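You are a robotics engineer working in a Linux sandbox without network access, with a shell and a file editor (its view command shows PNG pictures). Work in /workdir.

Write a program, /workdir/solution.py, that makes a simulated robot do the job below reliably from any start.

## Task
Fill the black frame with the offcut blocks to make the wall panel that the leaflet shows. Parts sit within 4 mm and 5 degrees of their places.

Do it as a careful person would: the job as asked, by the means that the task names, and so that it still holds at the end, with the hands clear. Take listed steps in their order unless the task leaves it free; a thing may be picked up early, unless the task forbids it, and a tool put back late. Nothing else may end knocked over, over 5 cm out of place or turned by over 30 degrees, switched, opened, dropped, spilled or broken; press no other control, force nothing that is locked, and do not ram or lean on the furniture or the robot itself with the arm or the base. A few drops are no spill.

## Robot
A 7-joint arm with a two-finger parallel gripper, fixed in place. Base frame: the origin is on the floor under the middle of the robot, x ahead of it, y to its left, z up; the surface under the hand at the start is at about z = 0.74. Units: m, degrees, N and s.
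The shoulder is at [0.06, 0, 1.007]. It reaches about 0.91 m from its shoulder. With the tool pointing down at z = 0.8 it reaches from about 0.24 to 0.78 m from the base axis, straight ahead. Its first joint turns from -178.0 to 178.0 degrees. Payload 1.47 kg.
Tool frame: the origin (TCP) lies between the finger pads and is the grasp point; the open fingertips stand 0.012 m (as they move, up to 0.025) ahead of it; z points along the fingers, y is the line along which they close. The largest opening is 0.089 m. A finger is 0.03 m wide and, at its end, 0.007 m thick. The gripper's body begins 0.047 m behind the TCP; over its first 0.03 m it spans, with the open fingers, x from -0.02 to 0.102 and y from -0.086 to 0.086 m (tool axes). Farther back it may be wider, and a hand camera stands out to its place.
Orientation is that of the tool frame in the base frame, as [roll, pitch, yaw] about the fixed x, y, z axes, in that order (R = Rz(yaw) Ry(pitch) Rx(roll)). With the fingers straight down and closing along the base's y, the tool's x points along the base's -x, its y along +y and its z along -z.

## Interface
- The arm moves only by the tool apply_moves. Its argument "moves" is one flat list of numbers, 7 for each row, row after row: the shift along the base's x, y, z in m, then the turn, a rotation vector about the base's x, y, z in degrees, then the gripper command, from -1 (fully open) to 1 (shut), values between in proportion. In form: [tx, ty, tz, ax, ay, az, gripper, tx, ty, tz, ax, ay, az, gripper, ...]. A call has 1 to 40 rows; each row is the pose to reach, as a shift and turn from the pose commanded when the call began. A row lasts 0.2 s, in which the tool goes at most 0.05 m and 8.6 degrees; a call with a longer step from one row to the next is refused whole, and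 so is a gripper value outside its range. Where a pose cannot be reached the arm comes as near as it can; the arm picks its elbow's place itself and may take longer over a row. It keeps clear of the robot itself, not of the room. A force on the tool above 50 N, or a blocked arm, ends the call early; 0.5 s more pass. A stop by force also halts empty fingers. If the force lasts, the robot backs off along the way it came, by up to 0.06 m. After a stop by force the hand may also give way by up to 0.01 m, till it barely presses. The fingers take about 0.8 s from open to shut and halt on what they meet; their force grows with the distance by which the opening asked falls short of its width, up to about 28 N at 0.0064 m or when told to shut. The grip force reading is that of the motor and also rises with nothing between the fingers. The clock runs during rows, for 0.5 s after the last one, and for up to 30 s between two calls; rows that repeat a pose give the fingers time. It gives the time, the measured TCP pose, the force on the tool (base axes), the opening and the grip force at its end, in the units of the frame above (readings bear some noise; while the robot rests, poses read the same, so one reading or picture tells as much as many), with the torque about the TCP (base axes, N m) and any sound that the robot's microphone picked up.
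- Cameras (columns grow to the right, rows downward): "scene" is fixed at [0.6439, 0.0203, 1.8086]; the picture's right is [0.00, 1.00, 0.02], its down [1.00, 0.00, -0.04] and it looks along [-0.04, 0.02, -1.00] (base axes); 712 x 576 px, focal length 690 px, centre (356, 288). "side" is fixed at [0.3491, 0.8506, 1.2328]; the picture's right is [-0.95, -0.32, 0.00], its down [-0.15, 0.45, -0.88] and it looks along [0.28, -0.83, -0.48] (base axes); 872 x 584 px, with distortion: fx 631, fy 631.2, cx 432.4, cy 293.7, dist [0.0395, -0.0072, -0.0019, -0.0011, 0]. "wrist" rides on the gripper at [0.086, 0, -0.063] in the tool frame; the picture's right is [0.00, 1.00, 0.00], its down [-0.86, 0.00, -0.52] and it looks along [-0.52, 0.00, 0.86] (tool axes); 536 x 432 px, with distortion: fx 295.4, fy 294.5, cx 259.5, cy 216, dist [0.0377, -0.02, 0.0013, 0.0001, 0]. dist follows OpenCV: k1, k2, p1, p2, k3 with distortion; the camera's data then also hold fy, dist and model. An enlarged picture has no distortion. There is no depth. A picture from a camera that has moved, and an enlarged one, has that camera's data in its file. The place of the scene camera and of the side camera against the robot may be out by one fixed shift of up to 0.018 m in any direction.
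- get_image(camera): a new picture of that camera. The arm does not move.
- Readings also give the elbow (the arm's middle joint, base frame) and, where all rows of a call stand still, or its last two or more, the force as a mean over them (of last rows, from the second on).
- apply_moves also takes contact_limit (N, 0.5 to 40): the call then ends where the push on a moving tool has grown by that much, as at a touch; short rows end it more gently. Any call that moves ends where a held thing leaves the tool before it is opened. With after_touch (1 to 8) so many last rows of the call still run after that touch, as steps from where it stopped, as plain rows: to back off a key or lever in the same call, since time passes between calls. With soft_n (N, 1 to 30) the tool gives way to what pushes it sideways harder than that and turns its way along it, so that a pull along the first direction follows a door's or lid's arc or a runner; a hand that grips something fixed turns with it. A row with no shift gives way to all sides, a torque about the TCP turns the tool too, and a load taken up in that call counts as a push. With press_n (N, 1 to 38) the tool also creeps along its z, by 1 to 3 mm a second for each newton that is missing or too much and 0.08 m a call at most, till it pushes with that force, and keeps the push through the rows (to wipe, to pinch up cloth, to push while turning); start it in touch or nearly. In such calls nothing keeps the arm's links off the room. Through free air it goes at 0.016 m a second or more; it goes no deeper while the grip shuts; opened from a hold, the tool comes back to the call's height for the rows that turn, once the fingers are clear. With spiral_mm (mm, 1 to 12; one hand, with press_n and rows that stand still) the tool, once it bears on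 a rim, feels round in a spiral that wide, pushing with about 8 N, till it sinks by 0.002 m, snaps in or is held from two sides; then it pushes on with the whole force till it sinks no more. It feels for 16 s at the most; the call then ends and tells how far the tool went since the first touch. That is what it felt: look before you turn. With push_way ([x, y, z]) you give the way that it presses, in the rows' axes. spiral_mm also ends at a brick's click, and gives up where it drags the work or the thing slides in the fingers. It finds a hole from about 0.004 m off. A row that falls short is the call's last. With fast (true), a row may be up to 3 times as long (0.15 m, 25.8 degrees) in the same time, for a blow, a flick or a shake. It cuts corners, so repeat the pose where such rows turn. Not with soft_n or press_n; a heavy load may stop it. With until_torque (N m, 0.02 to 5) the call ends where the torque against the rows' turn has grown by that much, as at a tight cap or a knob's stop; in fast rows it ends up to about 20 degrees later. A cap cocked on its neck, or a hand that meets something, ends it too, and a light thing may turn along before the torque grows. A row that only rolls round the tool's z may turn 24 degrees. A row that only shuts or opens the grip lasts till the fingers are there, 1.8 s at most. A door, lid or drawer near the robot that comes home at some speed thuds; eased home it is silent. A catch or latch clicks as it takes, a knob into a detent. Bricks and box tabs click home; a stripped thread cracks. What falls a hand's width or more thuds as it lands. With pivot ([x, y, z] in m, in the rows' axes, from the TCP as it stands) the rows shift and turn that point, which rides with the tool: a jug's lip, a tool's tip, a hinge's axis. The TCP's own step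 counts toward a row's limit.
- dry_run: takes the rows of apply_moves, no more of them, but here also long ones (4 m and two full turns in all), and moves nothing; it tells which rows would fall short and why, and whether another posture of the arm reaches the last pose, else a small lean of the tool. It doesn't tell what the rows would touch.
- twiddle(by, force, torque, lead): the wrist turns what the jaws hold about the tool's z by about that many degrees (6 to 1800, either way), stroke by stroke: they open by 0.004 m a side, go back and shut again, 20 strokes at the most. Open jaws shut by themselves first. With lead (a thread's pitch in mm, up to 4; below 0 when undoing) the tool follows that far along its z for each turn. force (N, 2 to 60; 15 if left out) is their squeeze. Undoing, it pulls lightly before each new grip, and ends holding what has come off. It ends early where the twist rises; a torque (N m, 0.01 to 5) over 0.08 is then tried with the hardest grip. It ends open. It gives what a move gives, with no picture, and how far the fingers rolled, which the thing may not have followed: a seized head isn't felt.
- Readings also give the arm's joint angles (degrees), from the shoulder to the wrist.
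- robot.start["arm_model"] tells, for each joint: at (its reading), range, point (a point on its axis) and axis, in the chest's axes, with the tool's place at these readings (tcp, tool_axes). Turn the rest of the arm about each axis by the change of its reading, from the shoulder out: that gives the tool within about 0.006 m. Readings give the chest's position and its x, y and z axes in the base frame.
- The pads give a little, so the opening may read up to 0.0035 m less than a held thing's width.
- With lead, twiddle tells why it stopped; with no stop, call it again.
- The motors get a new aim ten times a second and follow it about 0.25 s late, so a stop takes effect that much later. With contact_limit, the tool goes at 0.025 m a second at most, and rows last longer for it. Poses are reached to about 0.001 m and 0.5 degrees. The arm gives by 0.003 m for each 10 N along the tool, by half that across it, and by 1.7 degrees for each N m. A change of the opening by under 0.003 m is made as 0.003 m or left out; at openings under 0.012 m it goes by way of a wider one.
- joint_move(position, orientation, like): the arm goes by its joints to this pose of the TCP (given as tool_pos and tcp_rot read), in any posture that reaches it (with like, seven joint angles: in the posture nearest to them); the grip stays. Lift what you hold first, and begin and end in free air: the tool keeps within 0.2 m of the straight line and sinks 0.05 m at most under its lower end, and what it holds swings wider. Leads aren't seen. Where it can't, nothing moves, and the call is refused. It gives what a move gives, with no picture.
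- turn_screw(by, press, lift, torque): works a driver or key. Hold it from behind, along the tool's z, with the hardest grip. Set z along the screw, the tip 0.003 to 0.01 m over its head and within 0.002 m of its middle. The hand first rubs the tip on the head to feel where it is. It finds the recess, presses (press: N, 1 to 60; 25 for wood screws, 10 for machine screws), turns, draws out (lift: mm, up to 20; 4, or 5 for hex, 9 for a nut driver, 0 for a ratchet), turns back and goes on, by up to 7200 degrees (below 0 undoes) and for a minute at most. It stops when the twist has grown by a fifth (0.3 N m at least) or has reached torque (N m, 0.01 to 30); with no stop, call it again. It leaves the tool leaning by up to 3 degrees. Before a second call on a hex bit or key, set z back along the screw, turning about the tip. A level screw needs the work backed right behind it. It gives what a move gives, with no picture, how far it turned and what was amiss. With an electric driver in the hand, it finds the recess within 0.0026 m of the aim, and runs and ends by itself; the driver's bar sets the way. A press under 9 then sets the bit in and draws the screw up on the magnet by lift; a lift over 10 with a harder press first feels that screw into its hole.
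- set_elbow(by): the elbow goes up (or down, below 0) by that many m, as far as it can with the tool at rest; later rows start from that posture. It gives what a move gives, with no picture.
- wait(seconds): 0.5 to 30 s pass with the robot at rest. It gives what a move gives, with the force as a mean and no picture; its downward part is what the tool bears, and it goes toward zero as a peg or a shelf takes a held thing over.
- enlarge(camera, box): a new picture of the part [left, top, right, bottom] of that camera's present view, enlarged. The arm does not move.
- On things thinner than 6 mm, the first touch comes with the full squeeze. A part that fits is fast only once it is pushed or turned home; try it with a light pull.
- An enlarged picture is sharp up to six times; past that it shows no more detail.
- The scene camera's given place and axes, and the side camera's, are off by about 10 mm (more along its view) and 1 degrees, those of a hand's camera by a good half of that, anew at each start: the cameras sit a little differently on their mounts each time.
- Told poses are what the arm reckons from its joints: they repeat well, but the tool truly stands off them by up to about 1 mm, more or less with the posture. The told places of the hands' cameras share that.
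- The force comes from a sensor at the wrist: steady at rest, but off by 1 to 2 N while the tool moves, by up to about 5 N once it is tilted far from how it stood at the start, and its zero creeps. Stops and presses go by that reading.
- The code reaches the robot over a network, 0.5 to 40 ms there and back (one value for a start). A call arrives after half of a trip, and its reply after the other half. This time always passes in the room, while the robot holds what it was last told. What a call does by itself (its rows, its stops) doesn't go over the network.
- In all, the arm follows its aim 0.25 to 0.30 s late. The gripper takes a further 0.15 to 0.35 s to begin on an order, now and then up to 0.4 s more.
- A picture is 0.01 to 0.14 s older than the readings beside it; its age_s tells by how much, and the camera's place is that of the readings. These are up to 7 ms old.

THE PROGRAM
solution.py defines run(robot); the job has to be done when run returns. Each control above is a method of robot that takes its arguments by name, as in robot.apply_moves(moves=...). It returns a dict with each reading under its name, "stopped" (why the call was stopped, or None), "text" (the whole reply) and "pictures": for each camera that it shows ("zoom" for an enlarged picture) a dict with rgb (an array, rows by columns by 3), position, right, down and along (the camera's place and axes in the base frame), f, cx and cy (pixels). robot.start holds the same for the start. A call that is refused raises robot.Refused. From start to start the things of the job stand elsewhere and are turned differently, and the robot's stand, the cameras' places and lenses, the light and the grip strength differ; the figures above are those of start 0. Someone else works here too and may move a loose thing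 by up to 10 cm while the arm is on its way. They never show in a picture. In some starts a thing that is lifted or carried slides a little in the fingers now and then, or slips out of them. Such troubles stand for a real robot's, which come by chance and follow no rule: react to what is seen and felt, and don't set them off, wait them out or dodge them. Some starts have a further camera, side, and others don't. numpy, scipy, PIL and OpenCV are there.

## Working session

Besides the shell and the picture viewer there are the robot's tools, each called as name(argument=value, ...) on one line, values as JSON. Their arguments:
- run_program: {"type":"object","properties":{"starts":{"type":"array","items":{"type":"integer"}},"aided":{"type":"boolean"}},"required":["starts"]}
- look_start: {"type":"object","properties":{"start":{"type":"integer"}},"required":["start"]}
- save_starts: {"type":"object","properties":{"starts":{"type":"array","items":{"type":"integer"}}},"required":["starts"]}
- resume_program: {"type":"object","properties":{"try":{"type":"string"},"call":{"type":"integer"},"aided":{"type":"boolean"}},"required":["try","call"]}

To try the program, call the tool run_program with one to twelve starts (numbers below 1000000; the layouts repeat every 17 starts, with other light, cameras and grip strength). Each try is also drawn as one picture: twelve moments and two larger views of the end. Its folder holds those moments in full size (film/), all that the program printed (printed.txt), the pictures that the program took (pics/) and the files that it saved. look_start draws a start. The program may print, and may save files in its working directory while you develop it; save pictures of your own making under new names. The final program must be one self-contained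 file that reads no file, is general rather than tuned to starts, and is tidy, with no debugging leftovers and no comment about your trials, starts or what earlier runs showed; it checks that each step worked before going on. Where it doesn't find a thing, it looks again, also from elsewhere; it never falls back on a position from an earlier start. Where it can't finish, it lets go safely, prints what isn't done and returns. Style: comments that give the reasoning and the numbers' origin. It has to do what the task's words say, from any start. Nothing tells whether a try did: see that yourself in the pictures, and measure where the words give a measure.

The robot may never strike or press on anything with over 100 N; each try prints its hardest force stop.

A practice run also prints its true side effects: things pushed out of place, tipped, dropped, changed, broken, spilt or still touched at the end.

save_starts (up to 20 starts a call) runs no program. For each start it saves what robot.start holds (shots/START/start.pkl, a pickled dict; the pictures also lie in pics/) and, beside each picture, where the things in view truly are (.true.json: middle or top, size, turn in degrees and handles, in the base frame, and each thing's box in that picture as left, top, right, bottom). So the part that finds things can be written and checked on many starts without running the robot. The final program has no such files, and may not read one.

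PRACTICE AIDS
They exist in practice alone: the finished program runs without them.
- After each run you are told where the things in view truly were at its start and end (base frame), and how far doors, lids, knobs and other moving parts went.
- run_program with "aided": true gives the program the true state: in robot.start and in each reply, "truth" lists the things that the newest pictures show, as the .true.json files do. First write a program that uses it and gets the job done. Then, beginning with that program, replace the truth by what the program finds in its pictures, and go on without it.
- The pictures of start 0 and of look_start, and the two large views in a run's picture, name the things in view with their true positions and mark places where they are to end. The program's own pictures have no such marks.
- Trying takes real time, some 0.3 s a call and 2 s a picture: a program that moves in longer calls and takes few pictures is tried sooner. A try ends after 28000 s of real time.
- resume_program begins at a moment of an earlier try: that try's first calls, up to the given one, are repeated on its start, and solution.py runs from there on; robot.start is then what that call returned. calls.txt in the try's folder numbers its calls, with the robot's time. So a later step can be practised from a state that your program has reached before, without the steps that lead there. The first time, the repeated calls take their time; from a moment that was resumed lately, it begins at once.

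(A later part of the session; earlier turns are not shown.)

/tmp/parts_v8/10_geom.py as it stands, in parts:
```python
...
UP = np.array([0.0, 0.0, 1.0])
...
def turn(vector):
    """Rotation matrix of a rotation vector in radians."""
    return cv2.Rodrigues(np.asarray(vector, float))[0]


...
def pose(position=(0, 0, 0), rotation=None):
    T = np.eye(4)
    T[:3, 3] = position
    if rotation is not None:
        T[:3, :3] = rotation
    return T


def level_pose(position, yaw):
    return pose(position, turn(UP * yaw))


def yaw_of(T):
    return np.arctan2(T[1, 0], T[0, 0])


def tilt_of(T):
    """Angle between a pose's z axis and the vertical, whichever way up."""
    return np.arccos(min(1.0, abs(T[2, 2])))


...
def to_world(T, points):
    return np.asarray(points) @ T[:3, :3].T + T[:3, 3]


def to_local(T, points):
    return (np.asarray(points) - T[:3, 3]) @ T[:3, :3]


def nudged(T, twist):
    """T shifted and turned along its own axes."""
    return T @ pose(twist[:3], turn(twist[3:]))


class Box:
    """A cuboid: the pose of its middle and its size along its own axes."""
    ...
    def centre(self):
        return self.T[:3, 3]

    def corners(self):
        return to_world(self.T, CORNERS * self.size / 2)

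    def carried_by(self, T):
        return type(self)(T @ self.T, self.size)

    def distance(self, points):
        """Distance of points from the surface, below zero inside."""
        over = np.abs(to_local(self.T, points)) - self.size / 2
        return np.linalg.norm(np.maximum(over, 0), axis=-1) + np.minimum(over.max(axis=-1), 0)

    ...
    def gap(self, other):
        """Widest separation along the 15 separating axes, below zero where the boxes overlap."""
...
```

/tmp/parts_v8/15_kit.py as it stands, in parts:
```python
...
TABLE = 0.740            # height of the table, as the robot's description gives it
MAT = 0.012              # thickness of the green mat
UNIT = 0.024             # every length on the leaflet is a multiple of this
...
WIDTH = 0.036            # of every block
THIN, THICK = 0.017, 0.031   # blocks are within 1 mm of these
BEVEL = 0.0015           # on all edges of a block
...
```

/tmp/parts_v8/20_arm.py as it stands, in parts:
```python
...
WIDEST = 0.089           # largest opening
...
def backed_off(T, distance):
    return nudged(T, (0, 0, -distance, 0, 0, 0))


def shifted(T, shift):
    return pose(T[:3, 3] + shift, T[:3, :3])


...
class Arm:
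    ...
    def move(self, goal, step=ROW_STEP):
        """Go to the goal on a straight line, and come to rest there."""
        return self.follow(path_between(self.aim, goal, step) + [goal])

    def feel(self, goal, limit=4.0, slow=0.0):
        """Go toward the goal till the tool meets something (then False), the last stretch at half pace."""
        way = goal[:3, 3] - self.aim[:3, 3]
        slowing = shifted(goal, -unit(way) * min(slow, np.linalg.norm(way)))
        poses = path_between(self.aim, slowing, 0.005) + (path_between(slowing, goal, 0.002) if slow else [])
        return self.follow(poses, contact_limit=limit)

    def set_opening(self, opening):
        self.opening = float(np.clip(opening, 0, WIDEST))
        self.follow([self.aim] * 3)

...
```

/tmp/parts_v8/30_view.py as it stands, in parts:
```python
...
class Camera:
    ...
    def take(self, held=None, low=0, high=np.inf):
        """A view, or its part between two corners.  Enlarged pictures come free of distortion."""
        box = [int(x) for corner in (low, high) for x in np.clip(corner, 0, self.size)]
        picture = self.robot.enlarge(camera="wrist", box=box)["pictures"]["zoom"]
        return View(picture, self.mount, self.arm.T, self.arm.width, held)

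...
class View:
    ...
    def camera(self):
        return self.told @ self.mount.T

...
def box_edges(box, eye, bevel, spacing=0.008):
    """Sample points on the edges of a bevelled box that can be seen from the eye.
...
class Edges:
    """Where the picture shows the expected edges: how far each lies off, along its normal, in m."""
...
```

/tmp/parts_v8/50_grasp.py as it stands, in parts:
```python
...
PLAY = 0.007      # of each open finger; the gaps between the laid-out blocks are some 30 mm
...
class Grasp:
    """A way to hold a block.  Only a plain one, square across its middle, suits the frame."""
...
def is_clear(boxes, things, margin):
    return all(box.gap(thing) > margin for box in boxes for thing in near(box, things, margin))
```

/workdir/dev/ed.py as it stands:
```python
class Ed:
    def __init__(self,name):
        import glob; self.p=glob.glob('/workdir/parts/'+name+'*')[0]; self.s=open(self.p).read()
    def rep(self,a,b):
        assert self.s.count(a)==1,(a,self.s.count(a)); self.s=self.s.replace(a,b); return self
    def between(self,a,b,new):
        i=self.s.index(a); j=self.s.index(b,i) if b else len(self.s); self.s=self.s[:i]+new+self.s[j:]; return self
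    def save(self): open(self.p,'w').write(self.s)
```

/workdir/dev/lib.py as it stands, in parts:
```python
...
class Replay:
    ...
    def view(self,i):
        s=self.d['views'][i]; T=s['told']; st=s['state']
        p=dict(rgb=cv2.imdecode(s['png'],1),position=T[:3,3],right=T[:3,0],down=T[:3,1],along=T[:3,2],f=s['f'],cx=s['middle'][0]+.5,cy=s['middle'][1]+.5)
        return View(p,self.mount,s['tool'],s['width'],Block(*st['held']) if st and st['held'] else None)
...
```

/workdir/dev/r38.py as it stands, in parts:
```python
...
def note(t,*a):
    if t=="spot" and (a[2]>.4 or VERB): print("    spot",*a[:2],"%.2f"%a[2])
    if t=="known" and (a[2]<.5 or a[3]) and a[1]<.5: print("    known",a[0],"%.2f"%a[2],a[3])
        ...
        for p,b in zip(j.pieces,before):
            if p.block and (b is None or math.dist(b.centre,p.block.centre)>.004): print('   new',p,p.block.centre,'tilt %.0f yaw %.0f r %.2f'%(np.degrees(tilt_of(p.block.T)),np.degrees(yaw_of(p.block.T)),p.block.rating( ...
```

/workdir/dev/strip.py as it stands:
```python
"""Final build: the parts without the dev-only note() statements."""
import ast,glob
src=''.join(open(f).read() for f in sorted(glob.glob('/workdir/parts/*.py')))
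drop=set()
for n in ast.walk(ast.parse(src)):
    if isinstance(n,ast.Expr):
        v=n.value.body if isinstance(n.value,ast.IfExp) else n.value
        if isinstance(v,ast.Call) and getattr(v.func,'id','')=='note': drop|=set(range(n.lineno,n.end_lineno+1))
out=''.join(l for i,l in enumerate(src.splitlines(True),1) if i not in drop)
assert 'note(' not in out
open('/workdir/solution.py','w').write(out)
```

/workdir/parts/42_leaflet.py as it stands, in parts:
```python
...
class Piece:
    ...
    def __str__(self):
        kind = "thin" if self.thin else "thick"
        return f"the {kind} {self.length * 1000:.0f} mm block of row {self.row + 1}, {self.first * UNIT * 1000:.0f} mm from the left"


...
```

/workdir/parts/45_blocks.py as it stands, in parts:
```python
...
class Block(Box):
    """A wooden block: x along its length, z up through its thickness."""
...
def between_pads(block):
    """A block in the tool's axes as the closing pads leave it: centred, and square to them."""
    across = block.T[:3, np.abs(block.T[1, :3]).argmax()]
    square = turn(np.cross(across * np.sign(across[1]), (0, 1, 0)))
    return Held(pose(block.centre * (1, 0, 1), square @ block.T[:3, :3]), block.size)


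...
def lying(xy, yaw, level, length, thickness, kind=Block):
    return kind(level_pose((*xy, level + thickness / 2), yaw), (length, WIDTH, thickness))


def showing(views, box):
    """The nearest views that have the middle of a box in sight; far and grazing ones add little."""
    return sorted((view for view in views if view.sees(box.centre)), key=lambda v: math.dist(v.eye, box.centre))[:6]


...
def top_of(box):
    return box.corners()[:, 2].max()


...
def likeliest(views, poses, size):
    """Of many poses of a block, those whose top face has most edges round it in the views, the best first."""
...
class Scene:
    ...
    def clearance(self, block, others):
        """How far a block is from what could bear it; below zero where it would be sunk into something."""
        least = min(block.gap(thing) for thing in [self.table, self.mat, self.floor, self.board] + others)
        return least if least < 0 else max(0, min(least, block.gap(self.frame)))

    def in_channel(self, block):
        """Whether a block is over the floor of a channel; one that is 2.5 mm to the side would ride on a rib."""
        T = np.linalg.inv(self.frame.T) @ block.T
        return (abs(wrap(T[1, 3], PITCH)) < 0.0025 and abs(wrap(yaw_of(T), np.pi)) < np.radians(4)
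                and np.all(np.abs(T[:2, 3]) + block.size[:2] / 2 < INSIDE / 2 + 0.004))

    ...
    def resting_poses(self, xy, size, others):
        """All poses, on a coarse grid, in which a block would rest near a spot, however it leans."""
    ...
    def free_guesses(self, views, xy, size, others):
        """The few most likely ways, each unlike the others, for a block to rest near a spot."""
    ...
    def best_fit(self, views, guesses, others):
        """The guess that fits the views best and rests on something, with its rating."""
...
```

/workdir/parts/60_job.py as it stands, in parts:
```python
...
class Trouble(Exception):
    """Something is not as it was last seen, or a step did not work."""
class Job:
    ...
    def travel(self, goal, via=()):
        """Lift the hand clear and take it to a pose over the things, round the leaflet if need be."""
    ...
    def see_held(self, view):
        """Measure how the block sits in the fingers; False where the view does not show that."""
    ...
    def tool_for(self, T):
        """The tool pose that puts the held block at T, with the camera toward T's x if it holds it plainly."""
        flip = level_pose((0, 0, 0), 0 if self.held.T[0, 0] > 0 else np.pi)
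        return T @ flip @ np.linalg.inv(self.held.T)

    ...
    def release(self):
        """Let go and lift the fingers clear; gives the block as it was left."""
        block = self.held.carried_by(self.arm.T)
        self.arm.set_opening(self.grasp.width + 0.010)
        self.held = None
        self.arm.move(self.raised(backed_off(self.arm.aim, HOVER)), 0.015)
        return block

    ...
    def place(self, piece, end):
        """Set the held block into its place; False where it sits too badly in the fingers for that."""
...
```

```bash
cd /workdir; cat runs/02*/log.txt | awk '$4=="held"{print $5}' | sort | uniq -c; cat > /tmp/e.py <<'E'
import sys; sys.path.insert(0,'dev')
from ed import Ed
e=Ed('45_blocks')
e.rep('''    def edges(self, views, reach, others):
        return [Edges(view, self, box_edges(self, view.eye, BEVEL, self.SPACING)''','''    def proper(self):
        """The block in its own axes, however it lies."""
        return self

    def edges(self, views, reach, others):
        return [Edges(view, self, box_edges(self, view.eye, BEVEL, self.SPACING)''')
e.rep('''class Held(Block):''','''class OnSide(Block):
    """A block that has fallen onto a long side: here y runs through its thickness, and z up across its width."""

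    def proper(self):
        return Block(nudged(self.T, (0, 0, 0, np.pi / 2, 0, 0)), self.size[[0, 2, 1]])

    def changed(self, step):
        return OnSide(nudged(self.T, step[:6]), self.size)


class Held(Block):''')
e.rep('''            flat = lying(block.centre[:2], yaw_of(block.T), top_of(thing), *block.size[::2])
''','''            flat = type(block)(level_pose((*block.centre[:2], top_of(thing) + block.size[2] / 2), yaw_of(block.T)), block.size)
''')
e.between('    def free_guesses(','    def best_fit(','''    def free_guesses(self, views, xy, sizes, others):
        """For each size and way up, the few most likely ways, each unlike the others, to rest near a spot."""
        views = showing(views, Box(pose((*xy, TABLE + THICK)), sizes[0]))[:4]
        for size, (kind, order) in itertools.product(sorted(set(sizes)), ((Block, [0, 1, 2]), (OnSide, [0, 2, 1]))):
            size = np.array(size)[order]
            poses = likeliest(views, self.resting_poses(xy, size, others), size)
            guesses = [kind(T, size) for T in poses[poses[:, 2, 2] > 0.999][:1]]   # the best flat one in any case
            for block in (kind(T, size) for T in poses[:200]):
                if len(guesses) < 4 and all(other.distance(block.corners()).max() > 0.004 for other in guesses):
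                    guesses.append(block)
            yield from guesses

''')
e.rep('''                    guesses = [guess for size in sorted(set(wanted)) for guess in self.free_guesses(views, xy, np.array(size), others)]
''','''                    guesses = self.free_guesses(views, xy, wanted, others)
''')
e.rep('''        fits = [(block, rating) for block, rating in fits if abs(self.clearance(block, others)) < 0.004]
''','''        fits = [(block, rating - 0.04 * isinstance(block, OnSide))   # which is much the rarer way to lie
                for block, rating in fits if abs(self.clearance(block, others)) < 0.004]
''')
e.rep("np.allclose(size, block.size, atol=0.005)","np.allclose(size, block.proper().size, atol=0.005)")
e.rep('''                if not wanted or len(showing(views, core)) < 2 or not is_clear([core], others + [self.board, self.floor], -0.003):
''','''                empty = is_clear([core], others + [self.board, self.floor], -0.003)
                if not (wanted and empty and len(showing(views, core)) > 1):
''')
e.rep('''    points, ahead = (np.einsum("nij,pj->npi", poses[:, :3, :3], p) + poses[:, None, :3, 3] for p in (faces, faces + ways / 1000))
''','''    points, ahead = (np.einsum("nij,pj->npi", poses[:, :3, :3], p) + poses[:, None, :3, 3]
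                     for p in (faces, faces + ways / 1000))
''')
e.rep('''        turned = np.array([pose(rotation=lean @ turn(UP * yaw)) for lean in leans for yaw in np.arange(0, np.pi, 0.01 / size[0])])
''','''        yaws = np.arange(0, np.pi, 0.01 / size[0])   # the ends move 5 mm from one to the next
        turned = np.array([pose(rotation=lean @ turn(UP * yaw)) for lean in leans for yaw in yaws])
''').save()
e=Ed('50_grasp')
e.between('    found = []\n    for quarter','def is_clear(','''    quarters, found = range(4), []
    if isinstance(block, OnSide):   # by its broad faces and high up, to leave room for tipping it over
        quarters, leans = (0, 2), [(pitch, roll, min(depth, 0.011)) for pitch, roll, depth in leans]
    for quarter in quarters:
        if block.size[1 - quarter % 2] + 2 * PLAY < WIDEST:
            half = block.size[quarter % 2] / 2
            alongs = [half + 0.003] + ([half - 0.02, half / 2 - 0.01] if half > 0.03 else [])
            ways = itertools.product([0, *alongs, *np.negative(alongs)], (PLAY, 0.004), leans)
            found += [Grasp(block, quarter, *np.radians((pitch, roll)), along, play, depth)
                      for along, play, (pitch, roll, depth) in ways]
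    return found


''').save()
e=Ed('60_job')
e.rep("[[np.abs(block.size - piece.size).max() > 0.005 for block in blocks] for piece in self.pieces])",
      "[[math.dist(block.proper().size, piece.size) > 0.005 for block in blocks] for piece in self.pieces])")
e.rep('''        return (block is not None and block.flat and scene.in_channel(block) and abs(block.gap(scene.floor)) < 0.001
                and math.dist(''','''        return (block is not None and block.proper().flat and scene.in_channel(block) and abs(block.gap(scene.floor)) < 0.001
                and math.dist(''')
e.between('''        T = piece.block.T @ grasp.on_block
        arm.move(backed_off''','''        note("held"''','''        block, piece.block = piece.block, None   # should this fail, it is searched for afresh
        T = block.T @ grasp.on_block
        arm.move(backed_off(T, (arm.T[2, 3] - T[2, 3]) / -T[2, 2]))
        if not arm.feel(T):
            raise Trouble(f"the fingers met something on the way down to {piece}")
        arm.set_opening(grasp.width - 0.012)   # well short of its width, for the full force
        if not -0.0036 < arm.width - grasp.width < 0.002:   # the pads give by 3.5 mm at the most
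            raise Trouble(f"the fingers did not close on {piece}")
        self.held, self.grasp = between_pads(block.proper().carried_by(np.linalg.inv(arm.T))), grasp
''')
e.rep('''        """Empty fingers close 12 mm further, and the pads give by 3.5 mm at the most."""''','''        """Whether the block is still there; empty fingers close 12 mm further."""''')
e.rep('''    def height_over(self''','''    def letting_go(self, block):
        """The tool pose from which the held block is let go, to lie where the given one does.

        One that is held by its broad faces is set on an edge, 6 degrees past its balance, and sinks flat from there.
        """
        T = self.tool_for(block.T)
        if abs(self.held.T[1, 2]) < 0.7:
            return T
        side = np.sign(to_local(block.T, T[:3, 3])[1])
        edge = nudged(block.T, (0, -side * WIDTH / 2, -block.size[2] / 2, 0, 0, 0))
        angle = np.arctan2(WIDTH / 2 - BEVEL, block.size[2] / 2) - np.radians(6)
        return nudged(edge, (0, 0, 0, side * angle, 0, 0)) @ np.linalg.inv(edge) @ T

    def height_over(self''')
e.rep('''"""The nearest pose on the mat where the held block can be set down, and then taken plainly."""''','''"""The held block at the nearest place on the mat where it can be set down, and then taken plainly."""''')
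e.rep("                T = self.tool_for(block.T)\n                if (self.can_work","                T = self.letting_go(block)\n                if (self.can_work")
e.rep("                    return block.T\n","                    return block\n")
e.between('''            self.travel(self.tool_for(place))
            seen''','''        raise Trouble("there is no free place on the mat")

    def row_start''','''            self.travel(self.letting_go(place))
            seen = self.see_held(self.camera.take(self.held))
            self.travel(self.letting_go(place))
            self.arm.feel(shifted(self.letting_go(place), -UP * 0.006), slow=0.016)
            note("aside", self.height_over(TABLE + MAT) * 1000, np.degrees(tilt_of(self.arm.T)), place)
            if self.height_over(TABLE + MAT) < (0.004 if seen else 0.008):
                self.release()
                return place
            taken.append(Box(place.T, place.size + (0.03, 0.03, 0)))   # something has been put there
''')
e.rep('''        frame = self.scene.frame.T
        return lying(to_world(frame, (x, y, 0))[:2], yaw_of(frame), top_of(self.scene.floor), piece.length, thickness, Seated)
''','''        T = self.scene.frame.T
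        return lying(to_world(T, (x, y, 0))[:2], yaw_of(T), top_of(self.scene.floor), piece.length, thickness, Seated)
''').save()
e=Ed('42_leaflet')
e.rep('''        kind = "thin" if self.thin else "thick"
        return f"the {kind} {self.length * 1000:.0f} mm block of row {self.row + 1}, {self.first * UNIT * 1000:.0f} mm from the left"
''','''        kind, start = "thin" if self.thin else "thick", self.first * UNIT
        return f"the {kind} {self.length * 1000:.0f} mm block of row {self.row + 1}, {start * 1000:.0f} mm from the left"
''').save()
E
python3 /tmp/e.py; sed -i "s/print('   new',p,p.block.centre,/print('   new',p,type(p.block).__name__,p.block.centre,/" dev/r38.py; grep -E " (stock|TROUBLE|aside) " runs/022_start108/log.txt | sed -e 's/ mm from the left//g; s/ mm block of//g; s/mount.*missing//; s/ nnnn.*//; s/  */ /g' | cut -c1-120 | sed -n '/v254/,$p' | head -12;  grep -B12 "no free place" runs/022_start108/log.txt | grep -v -E "candidate|spot|colours|known" | cut -c1-120 | tail -6
```

```text
      2 0.032
    369 0.036
      2 0.037
      1 0.038
      7 0.048
      5 0.072
 1780 1312 v254 stock [] strays [] leaning []
 1834 1374 v260 TROUBLE the thick 48 row 4, 240 does not go into its place
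 1844 1384 v262 aside 1.70 [455.44 103.43 767.58]
 1932 1425 v276 stock ['the thick 48 row 4, 240'] strays [] leaning []
 1932 1425 v276 TROUBLE the thick 48 row 4, 240 is not to be seen
 2039 1495 v290 stock ['the thick 48 row 4, 240'] strays [] leaning []
 2039 1495 v290 TROUBLE the thick 48 row 4, 240 is not to be seen
 2141 1565 v304 stock [] strays [] leaning []
 2162 1603 v305 TROUBLE the thick 48 row 4, 240 is no longer where it was
 2258 1646 v319 stock ['the thick 48 row 4, 240'] strays [] leaning []
 2258 1646 v319 TROUBLE the thick 48 row 4, 240 is not to be seen
 2368 1715 v333 stock ['the thick 48 row 4, 240'] strays [] leaning []
  828   441 v85  in hand 0.62 0.059 d [-0.06 -6.49  3.61] [ 0.86  0.   -0.  ] t16.1
  833   445 v86  in hand 0.58 -0.14 d [-0.    1.24  7.23] [ 0.93  0.   -0.  ] t16.1
  838   448 v86  aside 19.13 [ 560.44 -211.57  760.06]
  838   448 v86  TROUBLE there is no free place on the mat
  843   451 v87  in hand 0.59 -0.14 d [ 0.   -1.89  2.54] [ 0.27 -0.    0.  ] t16.1
  844   451 v87  TROUBLE there is no free place on the mat
```

```bash
cd /workdir && ls && wc -l parts/* && cat build.sh && ls runs | tail -20
```

```text
build.sh
dev
dump.py
parts
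pics
runs
shots
solution.py
start0
   23 parts/00_head.py
  107 parts/10_geom.py
   18 parts/15_kit.py
  176 parts/20_arm.py
  309 parts/30_view.py
   97 parts/40_frame.py
   89 parts/42_leaflet.py
  305 parts/45_blocks.py
   54 parts/50_grasp.py
  657 parts/60_job.py
 1835 total
#!/bin/sh
# dev build (with logging) by default; "final" strips the note() calls
cd /workdir
if [ "$1" = final ]; then python3 dev/strip.py; else cat parts/*.py dev/tail.py > solution.py; fi
python3 -c "import ast;ast.parse(open('/workdir/solution.py').read())"
018_start34
018_start61
019_start29
019_start34
020_start37
020_start38
020_start40
020_start46
020_start51
020_start78
021_start1
021_start11
021_start3
021_start8
022_start104
022_start107
022_start108
022_start109
022_start111
022_start3
```

```bash
cd /workdir && cat parts/00_head* parts/10_geom* parts/15_kit* parts/20_arm*
```

```text
"""Fill the black frame with the offcut blocks, as the leaflet shows.

All measuring is done with the hand camera.  The program
  1. finds the frame, the mat and the leaflet, and reads each block's place, size and colour from the leaflet;
  2. sweeps the mat, finds how the camera truly sits, and fits a bevelled box to every block;
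  3. lays the thin rows and then the thick ones, each row from one end.  A block is measured where it lies,
     in the fingers (in one picture with its channel), and again after the fingers have let go.
     One that can only be taken awkwardly is first set down on the mat and taken afresh;
  4. sweeps the mat again, and ends when it sees every block in its place.

Whatever is not as expected (a block moved or slipped, a stop of the arm) raises Trouble: the hand is
freed, and a new sweep from other places tells how things stand now.

Lengths are in m and angles in radians; poses are 4 x 4 matrices in the base frame unless told otherwise.
"""

import itertools
import math

import cv2
import numpy as np
from scipy import ndimage, optimize
from scipy.spatial.transform import Rotation

# ------------------------------------------------------------------ geometry

UP = np.array([0.0, 0.0, 1.0])
CORNERS = np.array(list(itertools.product((-1, 1), repeat=3)), float)


def turn(vector):
    """Rotation matrix of a rotation vector in radians."""
    return cv2.Rodrigues(np.asarray(vector, float))[0]


def turn_of(matrix):
    return Rotation.from_matrix(matrix).as_rotvec()


def pose(position=(0, 0, 0), rotation=None):
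    T = np.eye(4)
    T[:3, 3] = position
    if rotation is not None:
        T[:3, :3] = rotation
    return T


def level_pose(position, yaw):
    return pose(position, turn(UP * yaw))


def yaw_of(T):
    return np.arctan2(T[1, 0], T[0, 0])


def tilt_of(T):
    """Angle between a pose's z axis and the vertical, whichever way up."""
    return np.arccos(min(1.0, abs(T[2, 2])))


def wrap(angle, period=2 * np.pi):
    return (angle + period / 2) % period - period / 2


def unit(v):
    return v / np.maximum(np.linalg.norm(v, axis=-1, keepdims=True), 1e-12)


def to_world(T, points):
    return np.asarray(points) @ T[:3, :3].T + T[:3, 3]


def to_local(T, points):
    return (np.asarray(points) - T[:3, 3]) @ T[:3, :3]


def nudged(T, twist):
    """T shifted and turned along its own axes."""
    return T @ pose(twist[:3], turn(twist[3:]))


class Box:
    """A cuboid: the pose of its middle and its size along its own axes."""

    def __init__(self, T, size):
        self.T, self.size = T, np.array(size, float)
        self.radius = math.hypot(*size) / 2

    @property
    def centre(self):
        return self.T[:3, 3]

    def corners(self):
        return to_world(self.T, CORNERS * self.size / 2)

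    def carried_by(self, T):
        return type(self)(T @ self.T, self.size)

    def distance(self, points):
        """Distance of points from the surface, below zero inside."""
        over = np.abs(to_local(self.T, points)) - self.size / 2
        return np.linalg.norm(np.maximum(over, 0), axis=-1) + np.minimum(over.max(axis=-1), 0)

    def may_hide(self, eye, other):
        """A quick test by the spheres round the two boxes."""
        a, b = self.centre - eye, other.centre - eye
        return math.dist(a * min(1.0, a @ b / (a @ a)), b * min(1.0, a @ b / (b @ b))) < self.radius + other.radius

    def hides(self, eye, points, margin):
        """Which sight lines from the eye to the points pass through the box."""
        a = to_local(self.T, eye)
        way = to_local(self.T, points) - a
        way = np.where(np.abs(way) < 1e-9, 1e-9, way)
        half = self.size / 2 + margin
        t0, t1 = (-half - a) / way, (half - a) / way
        enter, leave = np.minimum(t0, t1).max(axis=-1), np.maximum(t0, t1).min(axis=-1)
        return (enter < leave) & (enter < 1) & (leave > 0)

    def gap(self, other):
        """Widest separation along the 15 separating axes, below zero where the boxes overlap."""
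        A, B = self.T[:3, :3].T, other.T[:3, :3].T
        crossed = np.cross(A[:, None], B[None]).reshape(9, 3)
        axes = np.vstack([A, B, unit(crossed[np.linalg.norm(crossed, axis=1) > 1e-3])])
        spans = np.abs(axes @ A.T) @ self.size + np.abs(axes @ B.T) @ other.size
        return (np.abs(axes @ (other.centre - self.centre)) - spans / 2).max()


def box_between(low, high):
    low, high = np.array(low, float), np.array(high, float)
    return Box(pose((low + high) / 2), np.abs(high - low))


# ------------------------------------------------------------------ the kit

TABLE = 0.740            # height of the table, as the robot's description gives it
MAT = 0.012              # thickness of the green mat
UNIT = 0.024             # every length on the leaflet is a multiple of this
LENGTHS = (0.048, 0.072, 0.096, 0.120)
WIDTH = 0.036            # of every block
THIN, THICK = 0.017, 0.031   # blocks are within 1 mm of these
BEVEL = 0.0015           # on all edges of a block

# The frame's own axes: x along the rows (to the right on the leaflet), y toward the hanger.
FRAME_SIZE = np.array([0.314, 0.222, 0.016])
INSIDE = np.array([0.290, 0.198])   # 2 mm longer than a row
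CHANNEL, PITCH = 0.038, 0.040       # width of a row's channel, and from row to row: the ribs are 2 mm
DEPTH = 0.007                       # from the rim down to the floor; the ribs are 1.5 mm lower
ROW_COUNT, ROW_UNITS = 5, 12


# ------------------------------------------------------------------ the arm

WIDEST = 0.089           # largest opening
FINGER = 0.030           # width of a finger
ROW_STEP, ROW_TURN, ROWS = 0.04, np.radians(8), 40   # a little under the limits of a row


def tip_length(opening):
    """How far the fingertips stand ahead of the TCP.

    They swing on an arc: 25 mm at the most (near 18 mm opening) and 12 mm when fully open.
    """
    return 0.025 - 0.013 * ((opening - 0.018) / (WIDEST - 0.018)) ** 2


def finger_boxes(opening):
    """The fingers in the tool frame: 7 mm thick at their ends and thicker toward the knuckles."""
    tip, inner = tip_length(opening), opening / 2
    parts = ((0.008, tip - 0.005, tip), (0.014, tip - 0.040, tip - 0.005), (0.040, -0.050, tip - 0.040))
    return [box_between((-FINGER / 2, side * inner, back), (FINGER / 2, side * (inner + thick), front))
            for side in (-1, 1) for thick, back, front in parts]


# Gripper body, hand camera with its bracket, and wrist in the tool frame.
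HAND_BODY = [box_between((-0.025, -0.086, -0.080), (0.025, 0.086, -0.047)),
             box_between((-0.050, -0.070, -0.150), (0.045, 0.070, -0.080)),
             box_between((0.0, -0.020, -0.120), (0.104, 0.020, -0.047)),
             box_between((-0.060, -0.060, -0.330), (0.060, 0.060, -0.150))]


def tool_down(position, heading):
    """Tool pose with the fingers straight down and its x (the camera's side) toward the heading."""
    return pose(position, turn(UP * heading) @ np.diag([1.0, -1.0, -1.0]))


def backed_off(T, distance):
    return nudged(T, (0, 0, -distance, 0, 0, 0))


def shifted(T, shift):
    return pose(T[:3, 3] + shift, T[:3, :3])


def azimuth(position):
    return np.arctan2(position[1], position[0])


def twist_and_lean(T):
    """A tool orientation as a turn from the radial direction and a lean from straight down.

    The turn is, but for its sign, the last joint's angle, so it must never pass 180 degrees.
    """
    axis = np.cross(-UP, T[:3, 2])
    lean = unit(axis) * np.arctan2(np.linalg.norm(axis), -T[2, 2])
    return wrap(yaw_of(turn(-lean) @ T[:3, :3]) - azimuth(T[:3, 3])), lean


def path_between(A, B, step=ROW_STEP):
    """Poses along the straight line from A to B, turning the way that the last joint allows."""
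    (twist_a, lean_a), (twist_b, lean_b) = twist_and_lean(A), twist_and_lean(B)
    way = B[:3, 3] - A[:3, 3]
    count = max(1, int(np.ceil(np.linalg.norm(way) / step)))
    while True:
        poses = []
        for s in np.arange(count + 1) / count:
            p = A[:3, 3] + s * way
            T = tool_down(p, azimuth(p) + twist_a + s * (twist_b - twist_a))
            poses.append(pose(p, turn(lean_a + s * (lean_b - lean_a)) @ T[:3, :3]))
        cosine = min((np.sum(a[:3, :3] * b[:3, :3]) - 1) / 2 for a, b in zip(poses, poses[1:]))
        if cosine >= np.cos(ROW_TURN):
            return poses[1:]
        count += 1 + count // 8


class Kinematics:
    """The arm's model, to tell beforehand which poses it reaches with room to spare."""

    # Joint ranges in degrees with the elbow up: short of the stops, of the stretched elbow
    # (joint 4 near 26) and of the straight wrist (joint 6 at 0).
    LOW = np.radians([-170, -110, -1, 32, -100, 25, -160])
    HIGH = np.radians([170, 112, 1, 178, 100, 150, 160])

    def __init__(self, start):
        model = start["arm_model"]
        chest = pose(start["chest position"], np.array(start["chest axes"]).T)
        self.at = np.radians(model["at"])
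        self.points = to_world(chest, model["point"])
        self.axes = unit(np.array(model["axis"]) @ chest[:3, :3].T)
        self.tool = chest @ pose(model["tcp"], Rotation.from_matrix(np.array(model["tool_axes"]).T).as_matrix())

    def forward(self, q):
        T, points, axes = np.eye(4), [], []
        for point, axis, angle in zip(self.points, self.axes, q - self.at):
            points.append(to_world(T, point))
            axes.append(T[:3, :3] @ axis)
            R = turn(axis * angle)
            T = T @ pose(point - R @ point, R)
        return T @ self.tool, np.array(points), np.array(axes)

    def solve(self, T):
        """Joint angles for a tool pose with the elbow up, or None."""
        q = np.array([azimuth(T[:3, 3]), 0.3, 0.0, 1.8, 0.0, 1.0, -twist_and_lean(T)[0]])
        for _ in range(40):
            now, points, axes = self.forward(q)
            error = np.r_[T[:3, 3] - now[:3, 3], 0.3 * turn_of(T[:3, :3] @ now[:3, :3].T)]
            if np.linalg.norm(error) < 3e-4:
                return q
            J = np.vstack([np.cross(axes, now[:3, 3] - points).T, 0.3 * axes.T])
            J[:, 2] = 0
            step = J.T @ np.linalg.solve(J @ J.T + 1e-5 * np.eye(6), error)
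            moved = np.clip(q + step * min(1.0, 0.4 / np.abs(step).max()), self.LOW, self.HIGH)
            if np.abs(moved - q).max() < 1e-4:
                break
            q = moved
        return None


class Arm:
    """Moves to absolute poses, and keeps the newest readings."""

    def __init__(self, robot):
        self.robot = robot
        self.kinematics = Kinematics(robot.start)
        self.read(robot.start)
        self.aim, self.samples = self.T.copy(), 1
        self.opening = WIDEST

    def read(self, reply):
        self.T = pose(reply["tool_pos"], Rotation.from_euler("xyz", reply["tcp_rot"], degrees=True).as_matrix())
        self.width, self.joints, self.stopped = reply["width"], np.radians(reply["joint angles"]), reply["stopped"]

    def reaches(self, T):
        return self.kinematics.solve(T) is not None

    def follow(self, poses, **options):
        """Run through the poses; False if the arm stopped or fell short on the way."""
        for first in range(0, len(poses), ROWS):
            part = poses[first:first + ROWS]
            rows = [np.r_[T[:3, 3] - self.aim[:3, 3], np.degrees(turn_of(T[:3, :3] @ self.aim[:3, :3].T)),
                          1 - 2 * self.opening / WIDEST] for T in part]
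            self.read(self.robot.apply_moves(moves=np.concatenate(rows).tolist(), **options))
            miss = np.linalg.inv(part[-1]) @ self.T
            miss = np.r_[miss[:3, 3], turn_of(miss[:3, :3])]
            if self.stopped or np.linalg.norm(miss[:3]) > 0.004 or np.linalg.norm(miss[3:]) > 0.04:
                self.aim, self.samples = self.T.copy(), 1
                return False
            # Rows count from the commanded pose, which is never told.  The tool comes to rest
            # some 0.4 mm about it, so the mean of the last few misses keeps track of it.
            moved = np.linalg.norm(part[-1][:3, 3] - self.aim[:3, 3]) > 0.002
            self.samples = min(self.samples + moved, 6)
            self.aim = nudged(part[-1], miss * moved / self.samples)
        return True

    def move(self, goal, step=ROW_STEP):
        """Go to the goal on a straight line, and come to rest there."""
        return self.follow(path_between(self.aim, goal, step) + [goal])

    def feel(self, goal, limit=4.0, slow=0.0):
        """Go toward the goal till the tool meets something (then False), the last stretch at half pace."""
        way = goal[:3, 3] - self.aim[:3, 3]
        slowing = shifted(goal, -unit(way) * min(slow, np.linalg.norm(way)))
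        poses = path_between(self.aim, slowing, 0.005) + (path_between(slowing, goal, 0.002) if slow else [])
        return self.follow(poses, contact_limit=limit)

    def set_opening(self, opening):
        self.opening = float(np.clip(opening, 0, WIDEST))
        self.follow([self.aim] * 3)

    def unwind(self, T):
        """Go by the joints to a pose in free air, into the elbow-up posture that all plans assume."""
        angles = Rotation.from_matrix(T[:3, :3]).as_euler("xyz", degrees=True)
        self.read(self.robot.joint_move(position=T[:3, 3].tolist(), orientation=angles.tolist(),
                                        like=np.degrees(self.kinematics.solve(T)).tolist()))
        self.aim, self.samples = self.T.copy(), 1
```

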